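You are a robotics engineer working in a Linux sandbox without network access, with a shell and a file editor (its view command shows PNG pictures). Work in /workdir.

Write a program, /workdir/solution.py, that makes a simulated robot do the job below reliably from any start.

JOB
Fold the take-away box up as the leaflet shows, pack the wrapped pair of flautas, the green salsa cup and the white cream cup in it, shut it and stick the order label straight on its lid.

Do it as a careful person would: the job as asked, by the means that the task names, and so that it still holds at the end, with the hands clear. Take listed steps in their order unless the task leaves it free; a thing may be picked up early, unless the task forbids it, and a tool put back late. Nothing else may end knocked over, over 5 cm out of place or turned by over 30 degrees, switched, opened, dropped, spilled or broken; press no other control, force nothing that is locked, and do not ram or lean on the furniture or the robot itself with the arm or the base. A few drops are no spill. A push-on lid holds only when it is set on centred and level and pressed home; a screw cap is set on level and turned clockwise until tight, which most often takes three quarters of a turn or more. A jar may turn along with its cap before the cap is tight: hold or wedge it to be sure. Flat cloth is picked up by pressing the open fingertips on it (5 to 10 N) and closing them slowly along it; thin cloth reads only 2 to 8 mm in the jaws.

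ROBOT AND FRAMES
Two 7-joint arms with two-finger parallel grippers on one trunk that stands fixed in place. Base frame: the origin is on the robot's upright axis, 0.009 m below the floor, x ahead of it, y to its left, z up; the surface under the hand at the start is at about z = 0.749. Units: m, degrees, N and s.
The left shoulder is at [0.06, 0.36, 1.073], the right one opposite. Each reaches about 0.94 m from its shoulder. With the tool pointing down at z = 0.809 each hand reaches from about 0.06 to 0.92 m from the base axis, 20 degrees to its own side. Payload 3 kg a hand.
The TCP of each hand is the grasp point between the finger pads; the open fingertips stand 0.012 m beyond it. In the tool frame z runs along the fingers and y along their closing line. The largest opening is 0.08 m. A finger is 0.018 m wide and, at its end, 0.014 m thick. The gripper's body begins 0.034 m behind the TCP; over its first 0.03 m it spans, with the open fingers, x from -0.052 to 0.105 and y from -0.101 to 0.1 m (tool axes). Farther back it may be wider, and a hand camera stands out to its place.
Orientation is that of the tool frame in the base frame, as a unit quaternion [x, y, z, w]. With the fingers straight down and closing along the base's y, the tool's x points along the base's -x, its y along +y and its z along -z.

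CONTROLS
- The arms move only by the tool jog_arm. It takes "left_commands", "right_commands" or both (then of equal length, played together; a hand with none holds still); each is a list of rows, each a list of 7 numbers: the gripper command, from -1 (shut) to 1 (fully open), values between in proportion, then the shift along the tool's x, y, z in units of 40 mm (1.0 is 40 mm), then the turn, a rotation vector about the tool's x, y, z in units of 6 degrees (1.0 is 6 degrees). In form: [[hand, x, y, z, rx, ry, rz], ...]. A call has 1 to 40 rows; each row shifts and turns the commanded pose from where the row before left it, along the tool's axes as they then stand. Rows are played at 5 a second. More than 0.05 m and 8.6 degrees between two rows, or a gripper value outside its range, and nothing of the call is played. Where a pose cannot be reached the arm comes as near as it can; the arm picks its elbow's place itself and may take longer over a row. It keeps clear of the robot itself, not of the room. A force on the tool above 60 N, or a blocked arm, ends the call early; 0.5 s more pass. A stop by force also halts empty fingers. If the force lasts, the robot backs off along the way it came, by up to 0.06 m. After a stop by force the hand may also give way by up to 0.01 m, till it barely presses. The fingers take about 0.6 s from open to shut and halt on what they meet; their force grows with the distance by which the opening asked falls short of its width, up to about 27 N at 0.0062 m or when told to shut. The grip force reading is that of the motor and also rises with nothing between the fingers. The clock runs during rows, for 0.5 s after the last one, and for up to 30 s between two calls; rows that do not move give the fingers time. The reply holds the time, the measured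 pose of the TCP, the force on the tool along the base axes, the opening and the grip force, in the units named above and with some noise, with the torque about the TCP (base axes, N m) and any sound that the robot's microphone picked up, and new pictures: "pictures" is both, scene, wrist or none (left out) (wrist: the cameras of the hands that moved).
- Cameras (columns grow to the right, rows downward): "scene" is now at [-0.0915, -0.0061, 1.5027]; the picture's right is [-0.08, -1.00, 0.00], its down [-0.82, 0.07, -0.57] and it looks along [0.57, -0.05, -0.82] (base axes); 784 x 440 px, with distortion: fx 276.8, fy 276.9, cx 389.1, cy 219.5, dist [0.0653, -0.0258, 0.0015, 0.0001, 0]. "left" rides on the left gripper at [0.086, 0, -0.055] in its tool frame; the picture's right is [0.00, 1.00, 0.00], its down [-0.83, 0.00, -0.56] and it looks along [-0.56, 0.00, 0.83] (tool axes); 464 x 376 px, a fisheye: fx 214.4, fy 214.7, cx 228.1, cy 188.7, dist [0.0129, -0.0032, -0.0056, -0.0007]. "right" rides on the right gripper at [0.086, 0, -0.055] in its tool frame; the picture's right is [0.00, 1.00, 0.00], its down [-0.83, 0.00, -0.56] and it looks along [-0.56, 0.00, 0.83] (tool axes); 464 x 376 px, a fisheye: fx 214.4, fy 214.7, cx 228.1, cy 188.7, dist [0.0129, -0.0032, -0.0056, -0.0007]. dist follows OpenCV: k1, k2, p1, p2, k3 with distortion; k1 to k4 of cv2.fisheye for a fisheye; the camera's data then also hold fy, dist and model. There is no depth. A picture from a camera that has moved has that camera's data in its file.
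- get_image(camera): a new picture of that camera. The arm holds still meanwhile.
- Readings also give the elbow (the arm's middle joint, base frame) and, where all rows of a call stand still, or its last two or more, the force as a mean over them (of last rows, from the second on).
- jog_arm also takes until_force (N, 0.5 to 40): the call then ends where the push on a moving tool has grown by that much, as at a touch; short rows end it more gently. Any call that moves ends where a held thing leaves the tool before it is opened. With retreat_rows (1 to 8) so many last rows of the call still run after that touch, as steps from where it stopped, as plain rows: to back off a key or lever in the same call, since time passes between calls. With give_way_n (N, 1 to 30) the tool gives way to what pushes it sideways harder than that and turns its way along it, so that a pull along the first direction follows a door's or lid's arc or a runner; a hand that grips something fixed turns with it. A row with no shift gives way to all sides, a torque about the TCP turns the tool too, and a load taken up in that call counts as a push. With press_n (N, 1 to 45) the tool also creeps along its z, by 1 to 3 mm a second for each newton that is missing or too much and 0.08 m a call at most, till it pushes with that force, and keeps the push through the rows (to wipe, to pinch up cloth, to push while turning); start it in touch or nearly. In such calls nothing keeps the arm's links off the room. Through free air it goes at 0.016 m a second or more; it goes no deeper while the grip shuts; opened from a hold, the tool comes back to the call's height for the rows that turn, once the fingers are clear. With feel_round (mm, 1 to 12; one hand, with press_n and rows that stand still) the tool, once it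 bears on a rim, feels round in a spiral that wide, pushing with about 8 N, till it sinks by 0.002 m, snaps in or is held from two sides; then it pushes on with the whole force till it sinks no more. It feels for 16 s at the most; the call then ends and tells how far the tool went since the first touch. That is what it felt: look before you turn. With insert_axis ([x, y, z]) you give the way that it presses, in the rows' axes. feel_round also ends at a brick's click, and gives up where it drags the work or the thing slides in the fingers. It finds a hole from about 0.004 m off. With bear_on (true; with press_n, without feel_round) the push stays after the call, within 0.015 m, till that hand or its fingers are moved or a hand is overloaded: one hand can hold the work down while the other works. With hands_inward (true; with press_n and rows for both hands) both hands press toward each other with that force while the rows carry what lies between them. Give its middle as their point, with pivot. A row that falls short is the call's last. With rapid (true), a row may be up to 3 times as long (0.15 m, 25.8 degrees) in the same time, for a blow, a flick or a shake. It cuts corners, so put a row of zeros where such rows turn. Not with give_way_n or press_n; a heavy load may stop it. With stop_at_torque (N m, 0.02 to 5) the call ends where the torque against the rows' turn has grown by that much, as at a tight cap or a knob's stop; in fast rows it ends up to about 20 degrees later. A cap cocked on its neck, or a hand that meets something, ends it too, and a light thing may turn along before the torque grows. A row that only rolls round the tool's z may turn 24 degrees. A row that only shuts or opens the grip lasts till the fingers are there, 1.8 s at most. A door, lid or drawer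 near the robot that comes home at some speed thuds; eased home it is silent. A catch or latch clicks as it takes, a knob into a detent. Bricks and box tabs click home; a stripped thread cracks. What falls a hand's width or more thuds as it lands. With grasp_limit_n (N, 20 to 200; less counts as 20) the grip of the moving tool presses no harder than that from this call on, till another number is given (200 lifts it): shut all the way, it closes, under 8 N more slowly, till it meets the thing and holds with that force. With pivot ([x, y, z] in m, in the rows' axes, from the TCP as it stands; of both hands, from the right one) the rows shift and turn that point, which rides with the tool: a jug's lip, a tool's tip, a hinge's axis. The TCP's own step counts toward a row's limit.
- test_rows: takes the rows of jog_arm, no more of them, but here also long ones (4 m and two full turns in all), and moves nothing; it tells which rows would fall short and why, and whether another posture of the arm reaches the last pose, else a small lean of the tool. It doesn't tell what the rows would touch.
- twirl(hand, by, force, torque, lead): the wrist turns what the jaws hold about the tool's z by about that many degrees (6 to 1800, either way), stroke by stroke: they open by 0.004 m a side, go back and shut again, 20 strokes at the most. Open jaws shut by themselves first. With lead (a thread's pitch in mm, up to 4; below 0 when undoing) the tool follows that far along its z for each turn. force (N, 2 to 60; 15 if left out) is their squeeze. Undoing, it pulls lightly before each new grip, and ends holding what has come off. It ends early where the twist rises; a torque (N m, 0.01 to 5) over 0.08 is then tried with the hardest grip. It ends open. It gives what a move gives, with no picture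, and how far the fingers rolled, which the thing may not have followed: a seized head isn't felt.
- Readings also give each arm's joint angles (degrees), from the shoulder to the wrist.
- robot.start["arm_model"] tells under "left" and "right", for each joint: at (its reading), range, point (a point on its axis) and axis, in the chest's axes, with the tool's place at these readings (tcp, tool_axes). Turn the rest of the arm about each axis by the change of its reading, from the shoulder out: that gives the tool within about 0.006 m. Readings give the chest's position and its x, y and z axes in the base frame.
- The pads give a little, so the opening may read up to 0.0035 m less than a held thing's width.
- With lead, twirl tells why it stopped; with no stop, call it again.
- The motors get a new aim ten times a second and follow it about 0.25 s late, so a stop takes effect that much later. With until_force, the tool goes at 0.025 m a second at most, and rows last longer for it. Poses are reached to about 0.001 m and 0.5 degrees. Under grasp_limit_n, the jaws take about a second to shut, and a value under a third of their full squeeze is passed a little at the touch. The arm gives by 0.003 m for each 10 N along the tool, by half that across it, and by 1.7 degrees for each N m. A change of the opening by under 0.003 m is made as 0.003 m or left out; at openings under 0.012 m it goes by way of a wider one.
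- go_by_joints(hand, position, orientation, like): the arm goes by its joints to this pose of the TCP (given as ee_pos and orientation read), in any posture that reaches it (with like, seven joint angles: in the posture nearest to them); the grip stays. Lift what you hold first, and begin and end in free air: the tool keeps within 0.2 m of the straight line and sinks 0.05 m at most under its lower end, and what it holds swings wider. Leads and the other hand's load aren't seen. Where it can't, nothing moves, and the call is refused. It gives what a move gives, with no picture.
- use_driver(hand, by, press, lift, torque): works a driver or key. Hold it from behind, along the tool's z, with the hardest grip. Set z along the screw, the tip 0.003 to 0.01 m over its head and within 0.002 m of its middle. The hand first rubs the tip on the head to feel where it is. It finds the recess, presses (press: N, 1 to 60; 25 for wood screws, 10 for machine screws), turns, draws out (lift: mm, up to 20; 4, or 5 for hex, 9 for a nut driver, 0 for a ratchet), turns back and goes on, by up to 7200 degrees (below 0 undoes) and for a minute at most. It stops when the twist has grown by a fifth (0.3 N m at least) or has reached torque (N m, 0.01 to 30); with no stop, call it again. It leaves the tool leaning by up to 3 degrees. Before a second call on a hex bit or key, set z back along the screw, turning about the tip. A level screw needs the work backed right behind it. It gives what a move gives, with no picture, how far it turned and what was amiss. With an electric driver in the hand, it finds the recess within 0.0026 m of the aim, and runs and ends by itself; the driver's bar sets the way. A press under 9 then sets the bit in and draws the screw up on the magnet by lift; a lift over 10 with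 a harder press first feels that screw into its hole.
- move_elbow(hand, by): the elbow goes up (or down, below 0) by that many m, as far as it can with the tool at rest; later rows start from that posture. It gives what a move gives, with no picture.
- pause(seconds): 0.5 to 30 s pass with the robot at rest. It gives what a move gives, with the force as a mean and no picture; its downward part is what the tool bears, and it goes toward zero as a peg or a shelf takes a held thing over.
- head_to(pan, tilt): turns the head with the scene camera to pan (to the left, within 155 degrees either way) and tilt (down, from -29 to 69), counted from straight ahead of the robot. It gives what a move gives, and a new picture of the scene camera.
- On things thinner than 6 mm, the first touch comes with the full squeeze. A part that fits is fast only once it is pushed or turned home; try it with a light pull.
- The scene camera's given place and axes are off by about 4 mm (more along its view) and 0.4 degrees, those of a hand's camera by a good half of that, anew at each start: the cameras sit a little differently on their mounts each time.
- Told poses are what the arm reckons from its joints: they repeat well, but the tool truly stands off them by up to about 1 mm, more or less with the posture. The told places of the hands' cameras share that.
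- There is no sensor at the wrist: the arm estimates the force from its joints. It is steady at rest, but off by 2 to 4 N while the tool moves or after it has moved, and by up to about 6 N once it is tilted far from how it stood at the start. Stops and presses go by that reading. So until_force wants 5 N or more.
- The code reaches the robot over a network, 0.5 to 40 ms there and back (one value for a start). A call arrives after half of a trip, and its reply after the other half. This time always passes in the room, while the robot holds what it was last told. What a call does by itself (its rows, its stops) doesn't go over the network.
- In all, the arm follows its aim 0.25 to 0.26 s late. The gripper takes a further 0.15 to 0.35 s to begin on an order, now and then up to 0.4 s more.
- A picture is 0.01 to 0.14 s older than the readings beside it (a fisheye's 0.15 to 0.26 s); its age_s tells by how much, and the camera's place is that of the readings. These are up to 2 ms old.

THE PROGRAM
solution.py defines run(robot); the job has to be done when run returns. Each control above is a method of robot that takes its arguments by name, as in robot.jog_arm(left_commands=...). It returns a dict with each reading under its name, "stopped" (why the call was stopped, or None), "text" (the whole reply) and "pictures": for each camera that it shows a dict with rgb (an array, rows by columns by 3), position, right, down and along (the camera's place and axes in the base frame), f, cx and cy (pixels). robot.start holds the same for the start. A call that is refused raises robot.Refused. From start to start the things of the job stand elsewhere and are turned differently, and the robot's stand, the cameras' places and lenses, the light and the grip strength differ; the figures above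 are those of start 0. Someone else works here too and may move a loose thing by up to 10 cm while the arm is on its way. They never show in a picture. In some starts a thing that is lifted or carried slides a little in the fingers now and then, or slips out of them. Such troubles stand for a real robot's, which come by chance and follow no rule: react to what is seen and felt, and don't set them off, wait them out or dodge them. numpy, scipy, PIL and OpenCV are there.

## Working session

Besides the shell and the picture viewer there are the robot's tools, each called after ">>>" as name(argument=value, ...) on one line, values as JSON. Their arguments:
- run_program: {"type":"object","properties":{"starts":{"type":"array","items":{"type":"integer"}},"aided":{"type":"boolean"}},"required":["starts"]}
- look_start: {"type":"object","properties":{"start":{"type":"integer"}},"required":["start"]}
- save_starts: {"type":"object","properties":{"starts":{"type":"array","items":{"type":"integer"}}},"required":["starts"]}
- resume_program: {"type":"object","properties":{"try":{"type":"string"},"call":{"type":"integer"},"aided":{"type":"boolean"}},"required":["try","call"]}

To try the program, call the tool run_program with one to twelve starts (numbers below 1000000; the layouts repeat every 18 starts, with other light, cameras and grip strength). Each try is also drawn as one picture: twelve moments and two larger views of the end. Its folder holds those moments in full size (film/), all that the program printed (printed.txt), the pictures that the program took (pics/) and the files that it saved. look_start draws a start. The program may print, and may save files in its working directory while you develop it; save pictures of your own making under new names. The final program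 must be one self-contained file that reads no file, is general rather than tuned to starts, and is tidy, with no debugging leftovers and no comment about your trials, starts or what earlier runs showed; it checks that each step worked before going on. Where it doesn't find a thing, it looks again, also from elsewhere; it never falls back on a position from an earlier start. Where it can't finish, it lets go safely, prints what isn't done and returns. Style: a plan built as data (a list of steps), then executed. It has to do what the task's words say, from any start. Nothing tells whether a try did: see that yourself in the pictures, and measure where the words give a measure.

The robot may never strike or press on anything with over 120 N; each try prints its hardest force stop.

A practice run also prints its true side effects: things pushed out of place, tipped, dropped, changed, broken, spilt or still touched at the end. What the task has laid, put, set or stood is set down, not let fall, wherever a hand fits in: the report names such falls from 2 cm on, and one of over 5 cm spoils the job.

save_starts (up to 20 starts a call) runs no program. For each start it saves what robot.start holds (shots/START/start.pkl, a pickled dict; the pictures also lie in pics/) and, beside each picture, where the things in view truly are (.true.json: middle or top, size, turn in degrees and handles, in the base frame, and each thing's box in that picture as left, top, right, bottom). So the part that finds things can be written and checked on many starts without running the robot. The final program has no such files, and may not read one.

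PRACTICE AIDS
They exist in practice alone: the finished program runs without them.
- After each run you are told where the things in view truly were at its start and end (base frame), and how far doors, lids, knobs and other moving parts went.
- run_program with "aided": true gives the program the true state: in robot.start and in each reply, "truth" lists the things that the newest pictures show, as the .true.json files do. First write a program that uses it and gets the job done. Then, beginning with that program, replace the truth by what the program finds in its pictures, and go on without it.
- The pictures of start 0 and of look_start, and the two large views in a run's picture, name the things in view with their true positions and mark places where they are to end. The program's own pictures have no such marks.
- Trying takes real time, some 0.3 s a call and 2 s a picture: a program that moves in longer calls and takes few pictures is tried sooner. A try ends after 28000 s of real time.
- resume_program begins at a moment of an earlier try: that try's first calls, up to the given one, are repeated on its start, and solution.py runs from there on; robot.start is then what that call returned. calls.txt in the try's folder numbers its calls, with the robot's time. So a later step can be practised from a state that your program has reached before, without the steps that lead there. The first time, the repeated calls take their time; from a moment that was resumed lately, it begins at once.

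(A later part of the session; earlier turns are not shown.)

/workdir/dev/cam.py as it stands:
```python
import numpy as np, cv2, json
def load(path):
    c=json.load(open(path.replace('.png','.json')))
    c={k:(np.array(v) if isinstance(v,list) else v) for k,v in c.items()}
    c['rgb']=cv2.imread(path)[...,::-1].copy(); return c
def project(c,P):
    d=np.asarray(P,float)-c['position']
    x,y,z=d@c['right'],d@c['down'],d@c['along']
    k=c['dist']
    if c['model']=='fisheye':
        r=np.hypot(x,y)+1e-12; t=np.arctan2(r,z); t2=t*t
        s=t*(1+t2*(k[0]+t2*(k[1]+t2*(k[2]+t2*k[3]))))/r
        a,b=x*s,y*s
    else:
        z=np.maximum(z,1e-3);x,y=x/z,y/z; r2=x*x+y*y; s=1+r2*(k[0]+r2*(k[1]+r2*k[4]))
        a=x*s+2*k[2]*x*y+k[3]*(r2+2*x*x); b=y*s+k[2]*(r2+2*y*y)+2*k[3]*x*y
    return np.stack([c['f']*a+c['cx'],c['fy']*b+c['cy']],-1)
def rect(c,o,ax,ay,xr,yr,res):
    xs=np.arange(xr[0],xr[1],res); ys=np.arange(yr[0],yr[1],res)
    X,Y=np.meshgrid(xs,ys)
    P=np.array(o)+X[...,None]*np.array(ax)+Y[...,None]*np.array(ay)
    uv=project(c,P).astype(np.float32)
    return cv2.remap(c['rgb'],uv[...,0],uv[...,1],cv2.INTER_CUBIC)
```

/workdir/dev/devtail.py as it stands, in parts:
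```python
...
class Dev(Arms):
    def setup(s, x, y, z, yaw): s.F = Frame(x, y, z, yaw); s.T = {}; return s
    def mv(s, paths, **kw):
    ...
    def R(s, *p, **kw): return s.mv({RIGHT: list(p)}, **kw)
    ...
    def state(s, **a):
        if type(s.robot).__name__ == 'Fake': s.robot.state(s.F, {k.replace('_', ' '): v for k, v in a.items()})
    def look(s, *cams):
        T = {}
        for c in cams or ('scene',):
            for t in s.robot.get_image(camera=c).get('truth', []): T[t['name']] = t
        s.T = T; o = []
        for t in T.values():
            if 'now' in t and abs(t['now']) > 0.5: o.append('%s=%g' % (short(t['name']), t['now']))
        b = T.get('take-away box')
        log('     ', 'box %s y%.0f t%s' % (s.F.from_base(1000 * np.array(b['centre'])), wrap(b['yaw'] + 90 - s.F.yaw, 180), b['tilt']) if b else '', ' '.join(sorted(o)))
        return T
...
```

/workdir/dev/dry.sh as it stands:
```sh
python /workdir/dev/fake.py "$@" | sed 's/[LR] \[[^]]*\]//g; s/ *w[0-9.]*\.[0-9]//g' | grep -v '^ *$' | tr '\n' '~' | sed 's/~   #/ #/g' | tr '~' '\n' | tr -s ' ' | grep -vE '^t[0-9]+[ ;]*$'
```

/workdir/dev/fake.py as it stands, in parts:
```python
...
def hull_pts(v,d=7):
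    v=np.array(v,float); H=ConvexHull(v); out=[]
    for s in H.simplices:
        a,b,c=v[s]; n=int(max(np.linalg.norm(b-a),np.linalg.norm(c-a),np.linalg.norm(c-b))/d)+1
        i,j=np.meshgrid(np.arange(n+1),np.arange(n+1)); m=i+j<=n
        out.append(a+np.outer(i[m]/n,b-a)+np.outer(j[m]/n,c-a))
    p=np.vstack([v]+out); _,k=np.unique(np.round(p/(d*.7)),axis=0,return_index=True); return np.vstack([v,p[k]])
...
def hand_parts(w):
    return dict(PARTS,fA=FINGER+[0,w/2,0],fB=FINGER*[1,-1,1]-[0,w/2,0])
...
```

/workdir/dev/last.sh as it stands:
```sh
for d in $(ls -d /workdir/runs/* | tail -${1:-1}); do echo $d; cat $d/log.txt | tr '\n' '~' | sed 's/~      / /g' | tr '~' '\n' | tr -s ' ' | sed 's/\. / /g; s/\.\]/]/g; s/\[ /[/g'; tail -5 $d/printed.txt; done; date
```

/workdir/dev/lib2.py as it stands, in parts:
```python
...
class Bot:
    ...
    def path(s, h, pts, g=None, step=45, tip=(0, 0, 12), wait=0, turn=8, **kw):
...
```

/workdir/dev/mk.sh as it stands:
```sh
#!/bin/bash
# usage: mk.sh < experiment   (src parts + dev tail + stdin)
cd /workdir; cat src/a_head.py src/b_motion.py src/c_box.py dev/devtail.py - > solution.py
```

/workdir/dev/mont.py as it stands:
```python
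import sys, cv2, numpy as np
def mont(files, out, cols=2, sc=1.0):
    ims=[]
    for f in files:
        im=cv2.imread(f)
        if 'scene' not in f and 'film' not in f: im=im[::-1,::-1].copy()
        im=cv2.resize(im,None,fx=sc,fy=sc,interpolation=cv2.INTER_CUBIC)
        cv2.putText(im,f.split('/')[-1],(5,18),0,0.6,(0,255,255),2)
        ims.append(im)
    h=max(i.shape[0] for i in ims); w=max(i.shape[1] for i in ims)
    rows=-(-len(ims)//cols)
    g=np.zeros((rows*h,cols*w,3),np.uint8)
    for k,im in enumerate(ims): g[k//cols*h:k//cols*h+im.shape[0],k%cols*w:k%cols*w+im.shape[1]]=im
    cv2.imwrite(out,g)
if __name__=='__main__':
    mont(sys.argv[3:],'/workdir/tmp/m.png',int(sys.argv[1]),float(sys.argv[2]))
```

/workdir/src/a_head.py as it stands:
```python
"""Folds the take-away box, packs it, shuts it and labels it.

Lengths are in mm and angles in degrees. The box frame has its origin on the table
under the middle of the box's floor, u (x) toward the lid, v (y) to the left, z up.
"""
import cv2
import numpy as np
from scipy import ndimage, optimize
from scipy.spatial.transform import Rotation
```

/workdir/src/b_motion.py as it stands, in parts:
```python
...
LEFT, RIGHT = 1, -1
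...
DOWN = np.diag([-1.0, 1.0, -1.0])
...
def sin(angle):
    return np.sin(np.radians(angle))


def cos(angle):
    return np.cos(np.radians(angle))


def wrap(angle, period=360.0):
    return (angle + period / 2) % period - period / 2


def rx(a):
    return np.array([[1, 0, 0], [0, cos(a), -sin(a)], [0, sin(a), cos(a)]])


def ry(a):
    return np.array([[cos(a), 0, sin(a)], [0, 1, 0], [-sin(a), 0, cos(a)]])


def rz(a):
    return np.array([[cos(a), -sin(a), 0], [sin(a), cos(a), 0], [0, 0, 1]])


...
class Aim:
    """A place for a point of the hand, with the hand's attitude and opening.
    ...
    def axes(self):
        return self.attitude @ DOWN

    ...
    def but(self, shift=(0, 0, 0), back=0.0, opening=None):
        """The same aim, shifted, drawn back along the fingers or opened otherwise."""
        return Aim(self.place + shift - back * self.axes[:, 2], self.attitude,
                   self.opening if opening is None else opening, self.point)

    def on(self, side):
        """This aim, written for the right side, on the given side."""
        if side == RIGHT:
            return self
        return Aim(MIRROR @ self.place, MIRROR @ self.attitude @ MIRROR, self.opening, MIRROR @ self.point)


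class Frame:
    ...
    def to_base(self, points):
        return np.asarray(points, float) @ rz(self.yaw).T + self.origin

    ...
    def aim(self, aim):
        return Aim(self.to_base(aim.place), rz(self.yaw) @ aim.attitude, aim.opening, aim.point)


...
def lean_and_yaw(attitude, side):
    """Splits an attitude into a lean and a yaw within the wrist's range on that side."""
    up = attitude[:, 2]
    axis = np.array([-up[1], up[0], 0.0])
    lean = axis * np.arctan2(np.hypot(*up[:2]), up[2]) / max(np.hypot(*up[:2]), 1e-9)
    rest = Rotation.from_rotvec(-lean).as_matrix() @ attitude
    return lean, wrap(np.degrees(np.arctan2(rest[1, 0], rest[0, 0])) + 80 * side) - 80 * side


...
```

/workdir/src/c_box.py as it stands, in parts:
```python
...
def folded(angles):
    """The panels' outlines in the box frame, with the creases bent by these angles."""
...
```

```bash
cd /workdir; ls runs/025_start14/pics | tr '\n' ' '; python dev/mont.py 3 0.9 $(ls runs/025_start14/pics/*.png | tail -8 | head -6)
```

```text
024_left.json 024_left.png 025_right.json 025_right.png 029_right.json 029_right.png 031_right.json 031_right.png 033_right.json 033_right.png 035_right.json 035_right.png 037_right.json 037_right.png 040_right.json 040_right.png 042_right.json 042_right.png 044_right.json 044_right.png 045_left.json 045_left.png 048_right.json 048_right.png 049_left.json 049_left.png 051_right.json 051_right.png 052_left.json 052_left.png 055_right.json 055_right.png 056_left.json 056_left.png 
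```

View /workdir/tmp/m.png

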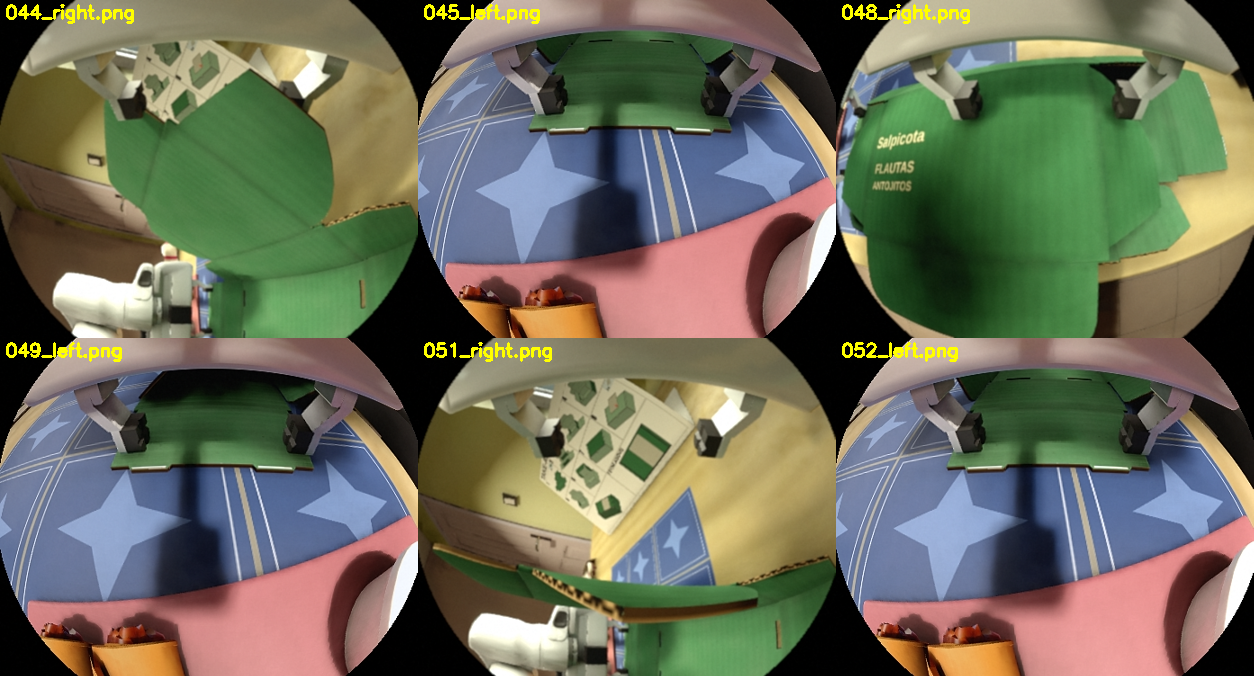

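```bash
cd /workdir && cat > dev/over.py <<'E'
import sys,os,numpy as np,cv2
sys.path.insert(0,'/workdir/dev')
from cam import load,project
P={}
for f in ('a_head','b_motion','c_box'): exec(open(f'/workdir/src/{f}.py').read(),P)
def over(path,F,sets,names=None,sc=1.4):
    c=load(path); im=cv2.resize(c['rgb'][...,::-1],None,fx=sc,fy=sc,interpolation=cv2.INTER_CUBIC); F=P['Frame'](*F)
    for ang,col in zip(sets,((0,0,255),(0,255,255),(255,255,0),(255,0,255))):
        for k,v in P['folded'](ang).items():
            if names and k not in names: continue
            v=np.vstack([np.linspace(a,b,8) for a,b in zip(v,np.roll(v,-1,0))])
            cv2.polylines(im,[(((project(c,F.to_base(v)/1000)+.5)*sc-.5)*16).round().astype(np.int32)],True,col,1,cv2.LINE_AA,4)
    return im if 'scene' in path else im[::-1,::-1]
E
cd dev && python -c "
from over import *
d='/workdir/runs/025_start14/pics/';F=(480,-47,740,-1);N=('tuck','right wing','left wing')
cv2.imwrite('/workdir/tmp/m.png',np.hstack([over(d+'044_right.png',F,[dict(back=b,lid=1) for b in (56,62,68)],N),over(d+'051_right.png',F,[{'back':b,'lid':17,'right wing':17} for b in (66,72,78)],N)]))"
```

```text
(no output)
```

View /workdir/tmp/m.png

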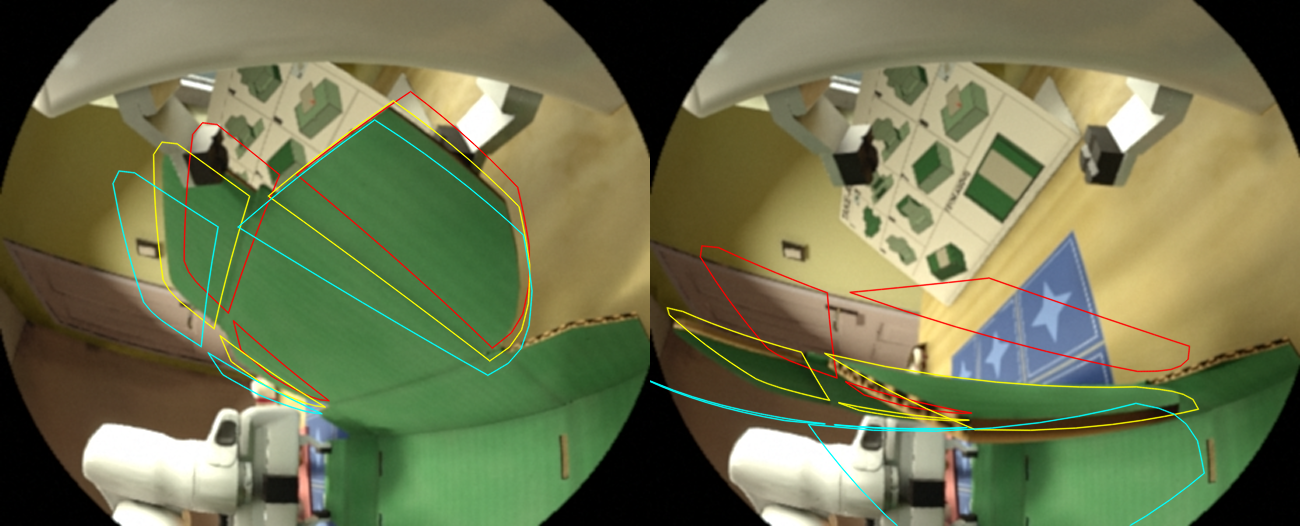

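```bash
cd /workdir && cat > dev/att.py <<'E'
import sys,itertools,numpy as np
sys.path.insert(0,'/workdir/dev')
from fake import hull_pts,hand_parts,cKDTree
for f in ('a_head','b_motion','c_box'): exec(open(f'/workdir/src/{f}.py').read())
def cloud(angs,skip=(),only=None):
    o=[]
    for a in angs:
        for k,v in folded({x.replace('_',' '):y for x,y in a.items()}).items():
            if k in skip or (only and k not in only): continue
            n=np.cross(v[1]-v[0],v[-1]-v[0]); n/=np.linalg.norm(n); o.append(hull_pts(np.vstack([v+n*1.3,v-n*1.3]),5))
    return np.vstack(o)
HP={}
def hand(aim):
    if aim.opening not in HP: HP[aim.opening]=np.vstack([v[::2] for v in hand_parts(aim.opening).values()])
    return (HP[aim.opening]-aim.point)@aim.axes.T+aim.place
def score(aim,tree,foot=255):
    p=hand(aim); t=p[:,2].min()
    f=np.hypot(np.maximum(p[:,1]+foot,0),np.maximum(p[:,2]-75,0)).min()
    if min(t,f)<3: return (0,t,f)
    return (tree.query(p,distance_upper_bound=40)[0].min(),t,f)
E
cat > tmp/s.py <<'E'
import sys; sys.path.insert(0,'/workdir/dev')
from att import *
L=hand(Aim((-61.5,75,42),rz(-90),0,(0,0,-6)))
tree=cKDTree(np.vstack([cloud([dict(front=90,back=b,right_front_ear=65) for b in (62,68,74)],skip=('right back ear',)),L]))
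res=[]
for (w,py),yaw,lx,ly in itertools.product(((0,0),(80,47),(80,-47),(40,27)),range(-30,121,15),range(0,51,10),range(-40,21,10)):
    A=ry(ly)@rx(lx)@rz(yaw); s=[]
    for pl in ((98,-142,28),(55,-132,28),(34,-109,32),(32,-82,32)):
        s.append(min(score(Aim(pl,A,w,(0,py,0)),tree)))
    res.append((min(s),w,py,yaw,lx,ly,np.round(s)))
for r in sorted(res,key=lambda r:-r[0])[:8]: print(r[1:])
print()
for r in sorted(res,key=lambda r:-min(r[-1][:2]))[:8]: print(r[1:])
print()
for r in sorted(res,key=lambda r:-min(r[-1][2:]))[:8]: print(r[1:])
E
time python tmp/s.py
```

```text
(80, -47, 0, 40, -40, array([ 2., 11., 16.,  8.]))
(80, -47, 15, 30, -30, array([ 1., 18., 18.,  4.]))
(80, -47, 15, 40, -30, array([ 1., 14., 18., 15.]))
(80, -47, 30, 40, -20, array([ 1., 14., 18., 16.]))
(80, -47, 30, 30, -20, array([ 1., 17., 16., 13.]))
(80, -47, 0, 30, -40, array([ 1., 11., 13.,  4.]))
(40, 27, 30, 0, -30, array([1., 8., 8., 7.]))
(80, -47, 45, 40, 0, array([ 1.,  4., 19., 18.]))

(80, -47, 0, 40, -40, array([ 2., 11., 16.,  8.]))
(0, 0, -30, 10, -20, array([1., 1., 3., 2.]))
(0, 0, -30, 10, 20, array([1., 1., 0., 0.]))
(0, 0, -15, 0, -30, array([1., 1., 1., 1.]))
(0, 0, -15, 0, 10, array([1., 1., 0., 0.]))
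(0, 0, 0, 0, -40, array([1., 5., 3., 2.]))
(0, 0, 0, 0, -30, array([ 1., 11.,  2.,  3.]))
(0, 0, 15, 0, -30, array([ 1., 13., 16.,  3.]))

(80, -47, 30, 40, -10, array([ 1.,  8., 22., 21.]))
(80, -47, 30, 50, -10, array([ 0.,  7., 21., 21.]))
(80, -47, 45, 50, 0, array([ 0.,  7., 21., 21.]))
(80, -47, 45, 40, 0, array([ 1.,  4., 19., 18.]))
(80, -47, 15, 50, -20, array([ 0.,  9., 19., 17.]))
(80, -47, 60, 50, 10, array([ 0.,  5., 18., 17.]))
(80, -47, 30, 40, -20, array([ 1., 14., 18., 16.]))
(80, -47, -15, 30, -20, array([ 0.,  1., 15., 15.]))
real	1m2.585s
user	1m2.614s
sys	0m0.072s
```

```bash
cd /workdir && cat > tmp/s.py <<'E'
import sys; sys.path.insert(0,'/workdir/dev')
from att import *
L=hand(Aim((-61.5,75,42),rz(-90),0,(0,0,-6)))
for bs,pl in (((66,74),(90,-143,22)),((66,74),(90,-146,28)),((66,74),(75,-143,25)),((58,66),(95,-146,22))):
  tree=cKDTree(np.vstack([cloud([dict(front=90,back=b,right_front_ear=65) for b in bs],skip=('right back ear',)),L]))
  res=[]
  for w,yaw,lx,ly in itertools.product((80,50),range(0,91,15),range(20,51,10),range(-40,11,10)):
    A=ry(ly)@rx(lx)@rz(yaw); s=score(Aim(pl,A,w,(0,-w/2-7,0)),tree)
    res.append((min(s),w,yaw,lx,ly,np.round(s)))
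  print(bs,pl)
  for r in sorted(res,key=lambda r:-r[0])[:4]: print(r[1:])
E
time python tmp/s.py
```

```text
(66, 74) (90, -143, 22)
(80, 0, 40, -40, array([5., 7., 9.]))
(80, 15, 40, -30, array([ 5., 10.,  4.]))
(80, 0, 30, -40, array([ 4.,  8., 18.]))
(80, 30, 40, -20, array([ 2., 14.,  3.]))
(66, 74) (90, -146, 28)
(80, 0, 40, -40, array([10., 13.,  6.]))
(80, 0, 30, -40, array([ 5., 14., 15.]))
(80, 30, 30, -30, array([ 4., 10.,  9.]))
(50, 30, 20, -30, array([ 2., 16., 15.]))
(66, 74) (75, -143, 25)
(80, 15, 30, -30, array([11., 17., 13.]))
(80, 0, 30, -40, array([ 8., 11., 18.]))
(80, 0, 40, -30, array([ 8., 17.,  9.]))
(80, 0, 40, -40, array([ 7., 10.,  9.]))
(58, 66) (95, -146, 22)
(80, 15, 30, -30, array([ 6., 14., 10.]))
(80, 0, 40, -30, array([ 6., 14.,  6.]))
(80, 0, 30, -40, array([ 6.,  8., 15.]))
(80, 0, 40, -40, array([5., 7., 6.]))
real	0m3.363s
user	0m3.481s
sys	0m0.072s
```

```bash
cd /workdir && cat > tmp/s.py <<'E'
import sys; sys.path.insert(0,'/workdir/dev')
from att import *
L=hand(Aim((-61.5,75,42),rz(-90),0,(0,0,-6)))
tree=cKDTree(np.vstack([cloud([dict(front=90,back=b,right_front_ear=65) for b in (60,68,76)],skip=('right back ear',)),L]))
res=[]
for w,yaw,lx,psi in itertools.product((0,40),range(-105,-14,15),range(30,61,10),range(-60,1,20)):
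    A=rz(psi)@rx(lx)@rz(yaw); s=[]
    for pl in ((100,-135,28),(55,-128,28),(32,-104,32),(32,-78,32)):
        s.append(min(score(Aim(pl,A,w,(0,-w/2,0)),tree)))
    res.append((min(s),w,yaw,lx,psi,np.round(s)))
for f in (lambda r:-r[0],lambda r:-min(r[-1][:2]),lambda r:-min(r[-1][2:])):
    for r in sorted(res,key=f)[:6]: print(r[1:])
    print()
E
time python tmp/s.py
```

```text
(40, -60, 40, -60, array([1., 1., 1., 1.]))
(0, -30, 40, -40, array([1., 1., 1., 1.]))
(0, -105, 40, 0, array([ 1.,  1., 13.,  1.]))
(40, -75, 30, -60, array([1., 1., 2., 1.]))
(0, -45, 40, -40, array([8., 2., 1., 1.]))
(40, -75, 40, -40, array([1., 2., 1., 1.]))

(40, -45, 50, -40, array([5., 5., 2., 0.]))
(0, -60, 50, -40, array([3., 8., 1., 1.]))
(0, -45, 40, -40, array([8., 2., 1., 1.]))
(40, -45, 40, -40, array([2., 2., 1., 0.]))
(0, -105, 30, -20, array([1., 1., 5., 1.]))
(0, -105, 30, 0, array([1., 1., 1., 1.]))

(0, -105, 50, 0, array([ 0.,  1., 19.,  4.]))
(0, -105, 40, -20, array([0., 0., 9., 2.]))
(0, -105, 30, -60, array([0., 1., 1., 1.]))
(0, -105, 30, -40, array([0., 1., 1., 1.]))
(0, -105, 30, -20, array([1., 1., 5., 1.]))
(0, -105, 30, 0, array([1., 1., 1., 1.]))

real	0m15.165s
user	0m15.299s
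sys	0m0.044s
```

```bash
cd /workdir && cat > tmp/s.py <<'E'
import sys; sys.path.insert(0,'/workdir/dev')
from att import *
from scipy import ndimage
P=np.vstack([cloud([dict(front=90,back=b,right_front_ear=65) for b in (62,64,66,68,70,72,74,76)]),hand(Aim((-61.5,75,42),rz(-90),0,(0,0,-6)))])
O=np.array([-250,-400,-10.]); G=np.ones((280,260,160),bool); I=np.round((P-O)/2).astype(int); ok=(I>=0).all(1)&(I<G.shape).all(1); G[tuple(I[ok].T)]=0
D=(2*ndimage.distance_transform_edt(G)).astype(np.float32)
rng=np.random.default_rng(0)
def sc(x,w,s,foot):
    A=rz(x[0])@rx(x[1])@rz(x[2]); ax=A@DOWN
    c=np.array([(a,s*b,0) for a in (-9,9) for b in ((w/2 if w else -13.5),w/2+13.5)]); c=c[np.argmax(c@ax[1])]
    p=hand(Aim((x[3],-140,np.clip(x[4],10,36)),A,w,c))
    d=D[tuple(np.clip(np.round((p-O)/2).astype(int),0,np.array(G.shape)-1).T)]
    f=np.maximum(p[:,1]+foot,p[:,2]-75).min()
    return min(d.min()-.02*(d<3).sum(),p[:,2].min(),f)
for foot in (265,):
 for w,s in ((0,1),(80,-1),(80,1),(40,-1)):
  out=[]
  for yaw in (-100,-50,0,50,100):
    m=np.array([-30,40,yaw,88,28.]); sd=np.array([25,12,20,8,6.])
    for it in range(14):
        X=m+sd*rng.normal(size=(120,5)); X[:,3]=np.maximum(X[:,3],80); S=np.array([sc(x,w,s,foot) for x in X]); E=X[np.argsort(-S)[:15]]; m=E.mean(0); sd=.3*sd+.8*E.std(0)
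    out.append('%.0f %s'%(S.max(),E[0].round()))
  print(foot,w,s,' | '.join(out))
E
time python tmp/s.py | tr -s ' '
```

```text
265 0 1 9 [-33. 47. -47. 103. 57.] | 9 [-32. 48. -48. 103. 51.] | 9 [-39. 45. -42. 104. 41.] | 2 [-53. 41. 102. 104. 41.] | 2 [-54. 43. 102. 106. 50.]
265 80 -1 20 [ 6. 29. -100. 117. 40.] | 10 [-23. 47. -33. 103. 27.] | 10 [-27. 50. -30. 107. 28.] | 6 [-8. 44. 61. 92. 25.] | 6 [-13. 45. 72. 95. 36.]
265 80 1 18 [ -8. 34. -82. 104. 46.] | 18 [ -7. 36. -83. 104. 48.] | 17 [-14. 27. -77. 104. 43.] | -1 [-44. 10. 97. 100. 41.] | 28 [ 48. 24. 103. 171. 38.]
265 40 -1 9 [-25. 42. -35. 109. 30.] | 9 [-22. 41. -38. 106. 27.] | 10 [-28. 46. -34. 112. 53.] | 4 [-18. 35. 73. 91. 17.] | 4 [-31. 42. 89. 96. 40.]
real	0m5.774s
user	0m5.588s
sys	0m0.380s
```

```bash
cd /workdir && sed -i 's/+ 80 \* side) - 80 \* side/+ 45 * side) - 45 * side/' src/b_motion.py && python - <<'E'
s=open('dev/devtail.py').read()
s=s.replace("        b = T.get('take-away box')\n","""        b = T.get('take-away box'); l = T.get('take-away box lid')
        if b and l and 'take-away box back wall' not in T:
            d = 1000 * (np.array(l['centre']) - b['centre']) @ rz(s.F.yaw + wrap(b['yaw'] + 90 - s.F.yaw, 180))
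            o.append('BW~%.0f' % (np.degrees(np.arctan2(d[2], d[0] - 61.5)) - l['now'] * .487))
""").replace("abs(t['now']) > 0.5: o.append('%s=%g'","abs(t['now']) > 1.5: o.append('%s=%.0f'")
open('dev/devtail.py','w').write(s)
E
cat > tmp/lib.py <<'E'
def wall(al, th=0, w=0, v=-78, up=0, out=0):
    a = al + th
    return Aim((61.5 - 123 * cos(th) - 40 * cos(a), v, 1.3 + up + 123 * sin(th) + 40 * sin(a)), ry(a - 90) @ rx(out) @ rz(90), w, (0, 0, -6))
def push(th, lean, depth, pitch=0, r=135, v=-140, y=40): return Aim((61.5 + r * cos(th) + 1.3 * sin(th), v, 1.3 + r * sin(th) - 1.3 * cos(th)), ry(pitch) @ rx(lean), 80, (9, -y, -depth))
def ear(u, v, z, lean, w=0, psi=0, y=0): return Aim((u, v, z), rz(psi) @ rx(lean) @ rz(-90), w, (9, y, 0))
def flap(phi, lean, r=112, u=-20): return Aim((u, -98.3 - r * cos(phi) - 1.3 * sin(phi), 1.3 + r * sin(phi) - 1.3 * cos(phi)), rx(lean), 46, (0, -23, 0))
def pad(v, z, lean, w=46, u=-3, y=0): return Aim((u, v, z), rx(lean), w, (0, -w / 2 - y, 0))
E
cat > tmp/e26.py <<'E'
def main(robot):
    import os
    X, Y, z = [float(a) for a in os.environ.get('P', '480,-55,740').split(',')]
    B = Dev(robot).setup(X, Y, z, 0)
    carry = lambda al, w=0: wall(al, w=w, v=-71, up=3.7).on(LEFT)
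    B.L(carry(90), speed=80); B.L(carry(120), speed=80, wait=3); B.state(front=120, back=19); B.look('left')
    B.L(carry(72), speed=80); B.L(carry(72, 64), wait=2)
    side = Aim((0, 212, 2.6), rz(-90), 80)
    pre = push(14, 32, 8).but((0, -14, 0))
    B.mv({LEFT: [carry(72, 64).but(back=55), side.but((0, 0, 80)), side.but((0, 0, 8))], RIGHT: [pre.but((0, 0, 70))] * 2}); B.L(side.but((0, 0, -7)), speed=40)
    arc = [(16, 34, 8), (35, 50, 14), (55, 66, 20), (75, 72, 20), (90, 72, 20, 10), (115, 60, 0, 20, 120, -122, 53), (138, 35, 0, 25, 115, -115, 53), (146, 30, 0, 25, 110, -108, 53)]
    B.R(pre); B.R(*[push(*a) for a in arc], speed=150, wait=10); B.look('right')
    B.R(*[push(*a) for a in arc[-2:1:-1]], speed=150); B.look('right')
    hold = lambda al, th=0, w=0, up=0: wall(al, th, w, up=up, out=8)
    B.R(push(*arc[2]).but((0, -50, 0)), Aim((-60, -200, 150), rz(45), 80), hold(70, w=64).but(back=55), hold(70, w=64)); B.look('right'); B.state(front=60, back=68)
    B.R(hold(70), wait=2); B.R(hold(90), speed=60); B.look('right', 'scene')
    L = lambda *a, **k: B.L(*[x.on(LEFT) for x in a], **k)
    B.L(side.but((0, 0, 110)))
    L(Aim((-60, -190, 130), rx(35)), ear(-88, -135, 100, 35), ear(-88, -135, 28, 35)); B.state(front=90)
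    L(ear(-55, -127, 28, 40), ear(-30, -106, 28, 45), ear(-22, -80, 28, 50), speed=100); B.look('left'); B.state(left_front_ear=115)
    L(ear(-28, -135, 28, 45), ear(-10, -175, 45, 35, 80), ear(98, -170, 45, 35, 80, y=40), speed=150); B.look('left')
    L(ear(98, -136, 28, 35, 80, y=40), speed=100); B.state(left_front_ear=58)
    L(ear(55, -128, 28, 40, 80, 5, y=40), ear(36, -108, 26, 48, 80, 10, y=40), speed=100); B.look('left'); B.state(left_back_ear=70)
    L(ear(28, -106, 26, 52, 50, 0, y=25), wait=2)
    L(ear(28, -72, 26, 58, 50, 0, y=25), speed=60, wait=3); B.look('left'); B.state(left_back_ear=130, left_front_ear=130)
    L(ear(28, -135, 28, 45, 50, 0, y=25), speed=60); L(ear(-10, -180, 70, 40, 46), Aim((-40, -200, 150), rx(35), 46)); B.look('left')
    B.R(hold(78, 35), speed=100); B.look('left')
    L(pad(-242, 100, 35, u=-25), pad(-242, 40, 35, u=-25)); L(pad(-216, 40, 38, u=-25), speed=60); B.look('left')
    B.mv({LEFT: [flap(30, 50).on(LEFT)], RIGHT: [hold(78, 0, up=2)]}, speed=60); B.look('left'); B.state(front=78, left_back_ear=65, left_front_ear=65, left_outer=30)
    for phi in (55, 75):
        L(flap(phi, 55, u=-10), speed=100); B.look('left')
    B.mv({LEFT: [flap(88, 55, u=-3).on(LEFT)], RIGHT: [hold(90, 0, up=1)]}, speed=60); B.look('left'); B.state(front=90, left_back_ear=88, left_front_ear=88, left_outer=88)
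    L(pad(-72, 96, 55), speed=60); B.look('left')
    L(pad(-62, 72, 50, y=13.5), pad(-62, 62, 50, y=13.5), speed=60); B.look('left'); B.state(left_top=95)
    L(pad(-80, 78, 55, y=13.5), pad(-97, 76, 55), pad(-101, 58, 55), speed=60); B.look('left'); B.state(left_top=50)
    L(pad(-101, 54, 25), pad(-101, 50, 0), speed=60); B.look('left'); B.state(left_top=110)
    L(pad(-101, 30, 0), speed=40); B.look('left')
    for w in (36, 26, 18):
        L(pad(-100.5, 30, 0, w), wait=2); B.look('left')
    L(pad(-95, 30, 0, 0), wait=3); B.look('left', 'right', 'scene'); B.state(left_top=90, left_inner=90)
    L(pad(-95, 30, 0, 40), wait=3); B.look('left')
E
cat tmp/lib.py tmp/e26.py | dev/mk.sh; bash dev/dry.sh 14
```

```text
t6 arms:31(w7/body) #0 near lfA-front:0, lfB-front:1
t8 arms:31(w7/body)
t14 feeder:14(rbody)
t27 feeder:3(rbody) joint:7(r4) #1 near lfA-left inner:1, lfB-left inner:1
t36 #2 near rfA-front:0, rfB-front:0
t37 #3 near rfA-front:0, rfB-front:0, lfA-left front ear:0, lfB-left front ear:3, lbody-left back ear:1
t40 #4 near rfA-front:0, rfB-front:0
t42 #5 near rfA-front:0, rfB-front:0, lfB-left back ear:1
t45 table:1(lblock) #6 near rfA-front:0, rfB-front:0, lfA-left front ear:1, lfB-left back ear:1, lbody-left wing:7, lblock-left outer:1, lblock-left top:7
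t46 table:4(lblock)
t52 food:3(lbody)
t53 food:1(lbody)
t55 ; food:1(lbody) #7 near rfA-front:0, rfB-front:1, lfA-left inner:0
t58 ; #8 near rfA-front:0, rfB-front:0, lfA-left inner:1
t60 #9 near rfA-front:0, rfB-front:0, lfA-left inner:1
t62 #10 near rfA-front:0, rfB-front:0, lfA-left outer:1
t64 arms:11(body/block) #11 near rfA-front:0, rfB-front:0, lfA-left outer:0, lfA-left top:1, lfB-left inner:1
t65 arms:9(body/block)
t66 arms:13(body/block)
t67 arms:18(body/block)
t69 arms:22(body/block)
t70 arms:26(body/block) #12 near rfA-front:0, rfB-front:0, lfA-left front ear:1, lfB-left front ear:1, lfA-left outer:0, lfA-left top:1, lfB-left top:1, lfA-left inner:0, lfB-left inner:0
t71 arms:6(body/block)
```

```bash
cd /workdir && python - <<'E'
import re
s=open('tmp/e26.py').read()
s=re.sub(r'(ear\(-?\d+, -?\d+), 2[68],',r'\1, 38,',s).replace('-175, 45, 35, 80), ear(98, -170, 45','-170, 45, 30, 80), ear(98, -165, 45')
s=s.replace('ear(-30, -106, 38, 45), ear(-22, -80, 38, 50)','ear(-32, -106, 38, 40), ear(-28, -80, 38, 45, 0, -10)').replace('out=8)','out=22)')
s=s.replace('push(*arc[2]).but((0, -50, 0)), Aim((-60, -200, 150), rz(45), 80)','push(*arc[2]).but((0, -45, 30)), Aim((-20, -200, 190), rx(25) @ rz(45), 80)')
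s=s.replace('pad(-242, 100, 35, u=-25), pad(-242, 40, 35, u=-25)); L(pad(-216, 40, 38, u=-25)','pad(-242, 100, 25, u=-25), pad(-242, 40, 25, u=-25)); L(pad(-220, 40, 28, u=-25)').replace('flap(30, 50)','flap(33, 42)')
s=s.replace('pad(-101, 50, 0)','pad(-101, 50, 6)').replace('pad(-101, 30, 0)','pad(-101, 30, 4)').replace('pad(-95, 30, 0, 40)','pad(-115, 30, 0, 40)')
open('tmp/e26.py','w').write(s)
E
cat tmp/lib.py tmp/e26.py | dev/mk.sh; bash dev/dry.sh 14 4 6 11 | sed 's/rf.-front:.,* *//g'
```

```text
t6 arms:31(w7/body) #0 near lfA-front:0, lfB-front:1
t8 arms:31(w7/body)
t14 feeder:14(rbody)
t26 joint:2(r7) #1 near lfA-left inner:1, lfB-left inner:1
t27 joint:3(r7)
t35 #2 near rfA-right front ear:0, rfB-right front ear:0
t37 #3 near lfA-left front ear:1, lfB-left front ear:1, rfA-right front ear:0, rfB-right front ear:0
t40 #4 near rfA-right front ear:0, rfB-right front ear:0
t41 #5 near lfB-left back ear:1, lbody-left wing:7, rfA-right front ear:0, rfB-right front ear:0
t44 #6 near lfA-left front ear:1, lfB-left back ear:3, lbody-left wing:1, rfA-right front ear:0, rfB-right front ear:0
t53 food:12(lbody)
t54 ; food:11(lbody) #7 near lfA-left inner:0, rfA-right front ear:1, rfB-right front ear:1
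t58 ; #8 near lfA-left inner:1, rfA-right front ear:1, rfB-right front ear:1
t60 #9 near lfA-left inner:1, rfA-right front ear:1, rfB-right front ear:1
t62 #10 near lfA-left outer:1, rfA-right front ear:1, rfB-right front ear:1
t64 arms:33(body/block) #11 near lfA-left outer:0, lfA-left top:2, rfA-right front ear:1, rfB-right front ear:1
t65 arms:27(body/block)
t66 arms:28(body/block)
t67 arms:33(body/block)
t68 arms:37(body/block)
t69 #12 near lfA-left front ear:1, lfB-left front ear:1, lfA-left outer:0, lfA-left top:1, lfB-left top:1, lfA-left inner:0, lfB-left inner:0, rfA-right front ear:1, rfB-right front ear:1
```

```bash
cd /workdir && sed -i 's/hold(70, w=64)/hold(82, w=80)/g; s/hold(70)/hold(82)/; s/hold(78,/hold(80,/g; s/out=22/out=20/; s/ear(28, -72, 38, 58/ear(28, -73, 33, 57/' tmp/e26.py && cat tmp/lib.py tmp/e26.py | dev/mk.sh; bash dev/dry.sh 14 | sed 's/#.*//' | grep ':'
```

```text
t6 arms:31(w7/body) 
t8 arms:31(w7/body)
t14 feeder:14(rbody)
t52 food:12(lbody)
t54 ; food:11(lbody) 
t63 arms:32(body/block) 
t64 arms:25(body/block)
t65 arms:26(body/block)
t66 arms:31(body/block)
t68 arms:35(body/block)
t69 arms:38(body/block) 
t70 arms:38(body/block)
```

>>> resume_program(try="023_start14", call=12, aided=true)

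```text
start 14: the program ran to its end; ended at 36 s after 7 calls; force stops 2, the hardest at 221 N; side effects: order box front is still touched; picture: runs/026_start14/film.png
truly, at the start (base frame, m): take-away box middle [0.506, -0.002, 0.741], turned -96.0 degrees; wrapped pair of flautas middle [0.502, 0.328, 0.76], turned -78.0 degrees; take-away box inside top [0.509, -0.003, 0.743], turned -96.0 degrees; green salsa cup middle [0.4, 0.346, 0.76], turned -78.0 degrees; white cream cup middle [0.415, 0.272, 0.76], turned -78.0 degrees; order label middle [0.583, -0.401, 0.815], turned -75.0 degrees; take-away box right wall top middle [0.487, -0.166, 0.741], turned to 0.0 degrees (shut 90.0, open 0.0); take-away box right outer wall middle [0.491, -0.131, 0.741], turned to 0.0 degrees (shut 90.0, open 0.0); take-away box right inner wall middle [0.483, -0.2, 0.741], turned to 0.0 degrees (shut 90.0, open 0.0); take-away box left inner wall middle [0.528, 0.196, 0.741], turned to 0.0 degrees (shut 90.0, open 0.0); pink prep board middle [0.447, 0.317, 0.743], turned -78.0 degrees; take-away box right back ear middle [0.583, -0.134, 0.741], turned to 0.0 degrees (shut 90.0, open 0.0); take-away box left wall top middle [0.524, 0.162, 0.741], turned to 0.0 degrees (shut 90.0, open 0.0); take-away box left outer wall middle [0.52, 0.127, 0.741], turned to 0.0 degrees (shut 90.0, open 0.0); take-away box right front ear middle [0.401, -0.113, 0.741], turned to -0.0 degrees (shut 90.0, open 0.0); take-away box left front ear middle [0.428, 0.13, 0.741], turned to -0.0 degrees (shut 90.0, open 0.0)
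truly, at the end (base frame, m): take-away box middle [0.53, 0.082, 0.741], turned -89.0 degrees; wrapped pair of flautas middle [0.496, 0.37, 0.76], turned -71.0 degrees; take-away box inside top [0.534, 0.082, 0.743], turned -89.0 degrees; green salsa cup middle [0.398, 0.348, 0.76], turned -78.0 degrees; white cream cup middle [0.414, 0.274, 0.76], turned -78.0 degrees; order label middle [0.583, -0.401, 0.815], turned -75.0 degrees; take-away box left front ear middle [0.483, 0.203, 0.766], turned to -8.4 degrees (shut 90.0, open 0.0); take-away box left outer wall middle [0.527, 0.211, 0.745], turned to 6.2 degrees (shut 90.0, open 0.0); take-away box front wall middle [0.489, 0.081, 0.764], turned to 132.0 degrees (shut 90.0, open 0.0); take-away box left wall top middle [0.526, 0.246, 0.749], turned to 15.5 degrees (shut 90.0, open 0.0); take-away box left inner wall middle [0.525, 0.277, 0.763], turned to 2.6 degrees (shut 90.0, open 0.0); take-away box left back ear middle [0.618, 0.206, 0.748], turned to 0.4 degrees (shut 90.0, open 0.0); take-away box back wall middle [0.622, 0.084, 0.748], turned to 12.5 degrees (shut 90.0, open 0.0); pink prep board middle [0.445, 0.32, 0.743], turned -78.0 degrees; take-away box right lid wing middle [0.715, -0.025, 0.766], turned to 0.1 degrees (shut 90.0, open 0.0); take-away box right back ear middle [0.623, -0.039, 0.748], turned to 0.5 degrees (shut 90.0, open 0.0)
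truly, parts that move: take-away box right wall top turns from 90 (shut) to 0 (open) degrees: 0 at the start, 0 to 0 on the way, -0 at the end; take-away box right outer wall turns from 90 (shut) to 0 (open) degrees: 0 at the start, 0 to 0.3 on the way, 0.2 at the end; take-away box right inner wall turns from 90 (shut) to 0 (open) degrees: 0 at the start, 0 to 0 on the way, -0 at the end; take-away box left inner wall turns from 90 (shut) to 0 (open) degrees: 0 at the start, 0 to 2.6 on the way, 2.6 at the end; take-away box right back ear turns from 90 (shut) to 0 (open) degrees: 0 at the start, 0 to 0.5 on the way, 0.5 at the end; take-away box left wall top turns from 90 (shut) to 0 (open) degrees: 0 at the start, 0 to 31.3 on the way, 15.5 at the end; take-away box left outer wall turns from 90 (shut) to 0 (open) degrees: 0 at the start, 0 to 6.2 on the way, 6.2 at the end; take-away box right front ear turns from 90 (shut) to 0 (open) degrees: -0 at the start, -1 to -0 on the way, -1 at the end
```

```bash
cd /workdir && sed -i 's/| tr -s . . |/| sed "s\/ d\\[[^]]*\\] e[0-9.]*\/\/g" | tr -s " " |/' dev/last.sh; bash dev/last.sh
```

```text
/workdir/runs/026_start14
t26 L [-61.5 71 45 ] w2.4 F[-0.5 0.4 0.7] 
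t28 L [-41.5 71 39.6] w2.4 F[0.2 -2.1 0.3] box [-1 -1 2] y0 t1 BW=18 FW=120
t30 L [-73.9 71 43 ] w2.2 F[1.1 0.5 3.2] 
t32 L [-73.9 71 43 ] w63.8 F[-0.5 0.3 2.4] 
t35 L [0 212 10.6] w80.1 F[11.9 -1.1 43.2] ; R [192.8 -154 102.7] w80.1 F[-0.6 -1.7 0.5] 
t36 L [0 212 -4.4] w79.9 F[1.2 0.6 4.7] stopped in row 2 (left hand): the force on the tool passed its limit at 221 N (the readings are from after the stop); the commanded pose is now the measured one
TROUBLE stopped in row 2 (left hand): the force on the tool passed its limit at 221 N (the readings are from after the stop); the commanded pose is now the measured one
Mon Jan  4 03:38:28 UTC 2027
```

```bash
cd /workdir && ls runs/026_start14/film; tail -8 runs/026_start14/calls.txt | cut -c1-200; python - <<'E'
import cv2,glob,numpy as np
f=sorted(glob.glob('/workdir/runs/026_start14/film/*'))[-6:]
ims=[cv2.imread(x) for x in f]; print(ims[0].shape)
ims=[cv2.resize(i[90:290,230:510],None,fx=1.5,fy=1.5,interpolation=cv2.INTER_CUBIC) for i in ims]
cv2.imwrite('/workdir/tmp/m.png',np.vstack([np.hstack(ims[:3]),np.hstack(ims[3:])]))
E
```

```text
00_23s.png
01_23s.png
02_28s.png
03_28s.png
04_28s.png
05_28s.png
06_35s.png
07_35s.png
08_35s.png
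09_35s.png
10_36s.png
11_36s.png
12 24.8 s jog_arm
13 26.1 s jog_arm
14 28.1 s jog_arm
15 28.1 s get_image
16 29.8 s jog_arm
17 31.7 s jog_arm
18 34.9 s jog_arm
19 36.0 s jog_arm
(400, 640, 3)
```

View /workdir/tmp/m.png

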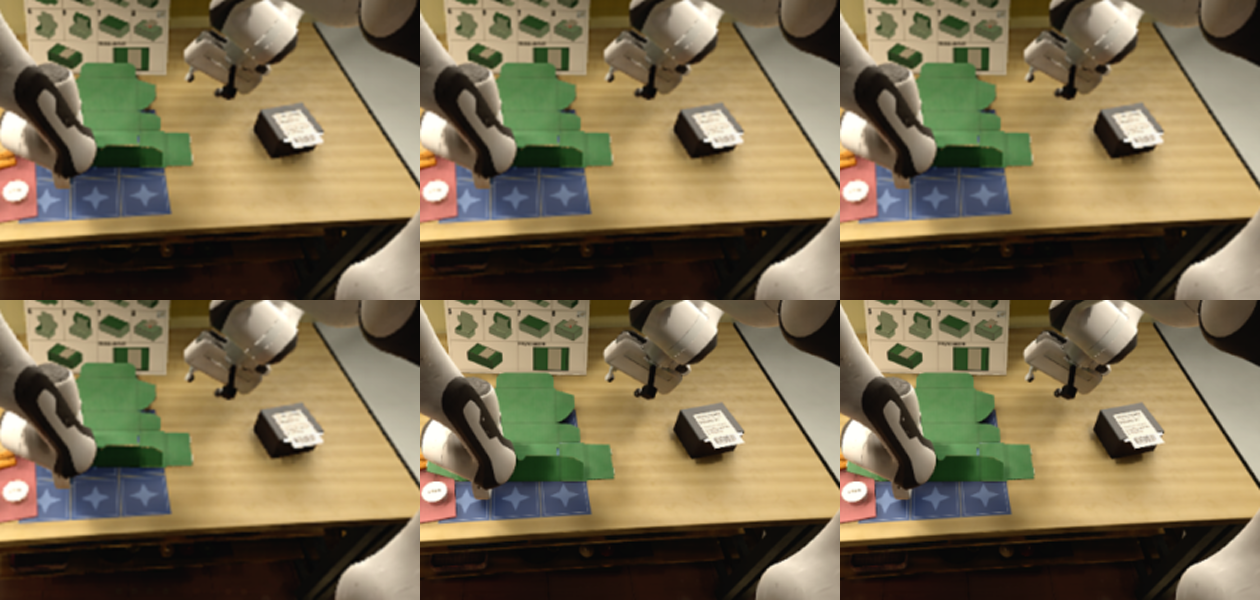

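```bash
cd /workdir && (cat tmp/lib.py; cat <<'E'
def main(robot):
    B = Dev(robot).setup(480, -55, 740, 0); B.aim[LEFT].opening = 64
    carry = lambda al, w=0: wall(al, w=w, v=-71, up=3.7).on(LEFT)
    B.look('left')
    for b in (15, 30, 55):
        B.L(carry(72, 64).but(back=b)); B.look('left')
E
) | dev/mk.sh
```

```text
(no output)
```

>>> resume_program(try="026_start14", call=17, aided=true)

```text
start 14: the program ran to its end; ended at 34 s after 7 calls; force stops 1, the hardest at 60 N; side effects: order box front is still touched; picture: runs/027_start14/film.png
truly, at the start (base frame, m): take-away box middle [0.506, -0.002, 0.741], turned -96.0 degrees; wrapped pair of flautas middle [0.502, 0.328, 0.76], turned -78.0 degrees; take-away box inside top [0.509, -0.003, 0.743], turned -96.0 degrees; green salsa cup middle [0.4, 0.346, 0.76], turned -78.0 degrees; white cream cup middle [0.415, 0.272, 0.76], turned -78.0 degrees; order label middle [0.583, -0.401, 0.815], turned -75.0 degrees; take-away box right wall top middle [0.487, -0.166, 0.741], turned to 0.0 degrees (shut 90.0, open 0.0); take-away box right outer wall middle [0.491, -0.131, 0.741], turned to 0.0 degrees (shut 90.0, open 0.0); take-away box right inner wall middle [0.483, -0.2, 0.741], turned to 0.0 degrees (shut 90.0, open 0.0); take-away box left inner wall middle [0.528, 0.196, 0.741], turned to 0.0 degrees (shut 90.0, open 0.0); pink prep board middle [0.447, 0.317, 0.743], turned -78.0 degrees; take-away box right back ear middle [0.583, -0.134, 0.741], turned to 0.0 degrees (shut 90.0, open 0.0); take-away box left wall top middle [0.524, 0.162, 0.741], turned to 0.0 degrees (shut 90.0, open 0.0); take-away box left outer wall middle [0.52, 0.127, 0.741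], turned to 0.0 degrees (shut 90.0, open 0.0); take-away box right front ear middle [0.401, -0.113, 0.741], turned to -0.0 degrees (shut 90.0, open 0.0); take-away box left front ear middle [0.428, 0.13, 0.741], turned to -0.0 degrees (shut 90.0, open 0.0)
truly, at the end (base frame, m): take-away box middle [0.479, -0.055, 0.779], turned -90.0 degrees; wrapped pair of flautas middle [0.502, 0.328, 0.76], turned -78.0 degrees; take-away box inside top [0.483, -0.055, 0.779], turned -90.0 degrees; green salsa cup middle [0.4, 0.346, 0.76], turned -78.0 degrees; white cream cup middle [0.415, 0.272, 0.76], turned -78.0 degrees; order label middle [0.583, -0.401, 0.815], turned -75.0 degrees; take-away box left front ear middle [0.418, 0.067, 0.832], turned to 0.0 degrees (shut 90.0, open 0.0); take-away box front wall middle [0.418, -0.055, 0.834], turned to 58.3 degrees (shut 90.0, open 0.0); take-away box right back ear middle [0.566, -0.178, 0.754], turned to 0.0 degrees (shut 90.0, open 0.0); take-away box left outer wall middle [0.479, 0.075, 0.778], turned to 0.6 degrees (shut 90.0, open 0.0); take-away box right lid wing middle [0.66, -0.165, 0.748], turned to 0.1 degrees (shut 90.0, open 0.0); take-away box right wall top middle [0.48, -0.22, 0.78], turned to -0.0 degrees (shut 90.0, open 0.0); take-away box left wall top middle [0.479, 0.109, 0.778], turned to 0.0 degrees (shut 90.0, open 0.0); take-away box right outer wall middle [0.48, -0.185, 0.78], turned to 0.2 degrees (shut 90.0, open 0.0); take-away box right inner wall middle [0.48, -0.255, 0.781], turned to -0.0 degrees (shut 90.0, open 0.0); take-away box left inner wall middle [0.479, 0.144, 0.778], turned to 0.0 degrees (shut 90.0, open 0.0)
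truly, parts that move: take-away box right wall top turns from 90 (shut) to 0 (open) degrees: 0 at the start, 0 to 0 on the way, -0 at the end; take-away box right outer wall turns from 90 (shut) to 0 (open) degrees: 0 at the start, 0 to 0.3 on the way, 0.2 at the end; take-away box right inner wall turns from 90 (shut) to 0 (open) degrees: 0 at the start, 0 to 0 on the way, -0 at the end; take-away box left inner wall turns from 90 (shut) to 0 (open) degrees: 0 at the start, 0 to 0 on the way, 0 at the end; take-away box right back ear turns from 90 (shut) to 0 (open) degrees: 0 at the start, 0 to 0 on the way, 0 at the end; take-away box left wall top turns from 90 (shut) to 0 (open) degrees: 0 at the start, 0 to 0 on the way, 0 at the end; take-away box left outer wall turns from 90 (shut) to 0 (open) degrees: 0 at the start, 0 to 0.6 on the way, 0.6 at the end; take-away box right front ear turns from 90 (shut) to 0 (open) degrees: -0 at the start, -0 to -0 on the way, 0 at the end
```

```bash
cd /workdir && bash dev/last.sh; python dev/mont.py 3 0.9 runs/026*/pics/*left.png runs/027*/pics/*left.png
```

```text
/workdir/runs/027_start14
 box [24 -1 6] y0 t4 FW=73
t32 L [-78.5 71 57.3] w63.8 F[0.2 0.7 0.4] box [20 0 14] y0 t11 FW=66
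t33 L [-83.1 71 71.6] w63.8 F[-2 0.8 1.3] box [13 -1 21] y0 t18 FW=59
t34 L [-90.9 71 95.4] w63.8 F[0.8 1 0.7] box [-1 0 39] y0 t23 FW=58
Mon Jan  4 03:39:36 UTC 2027
```

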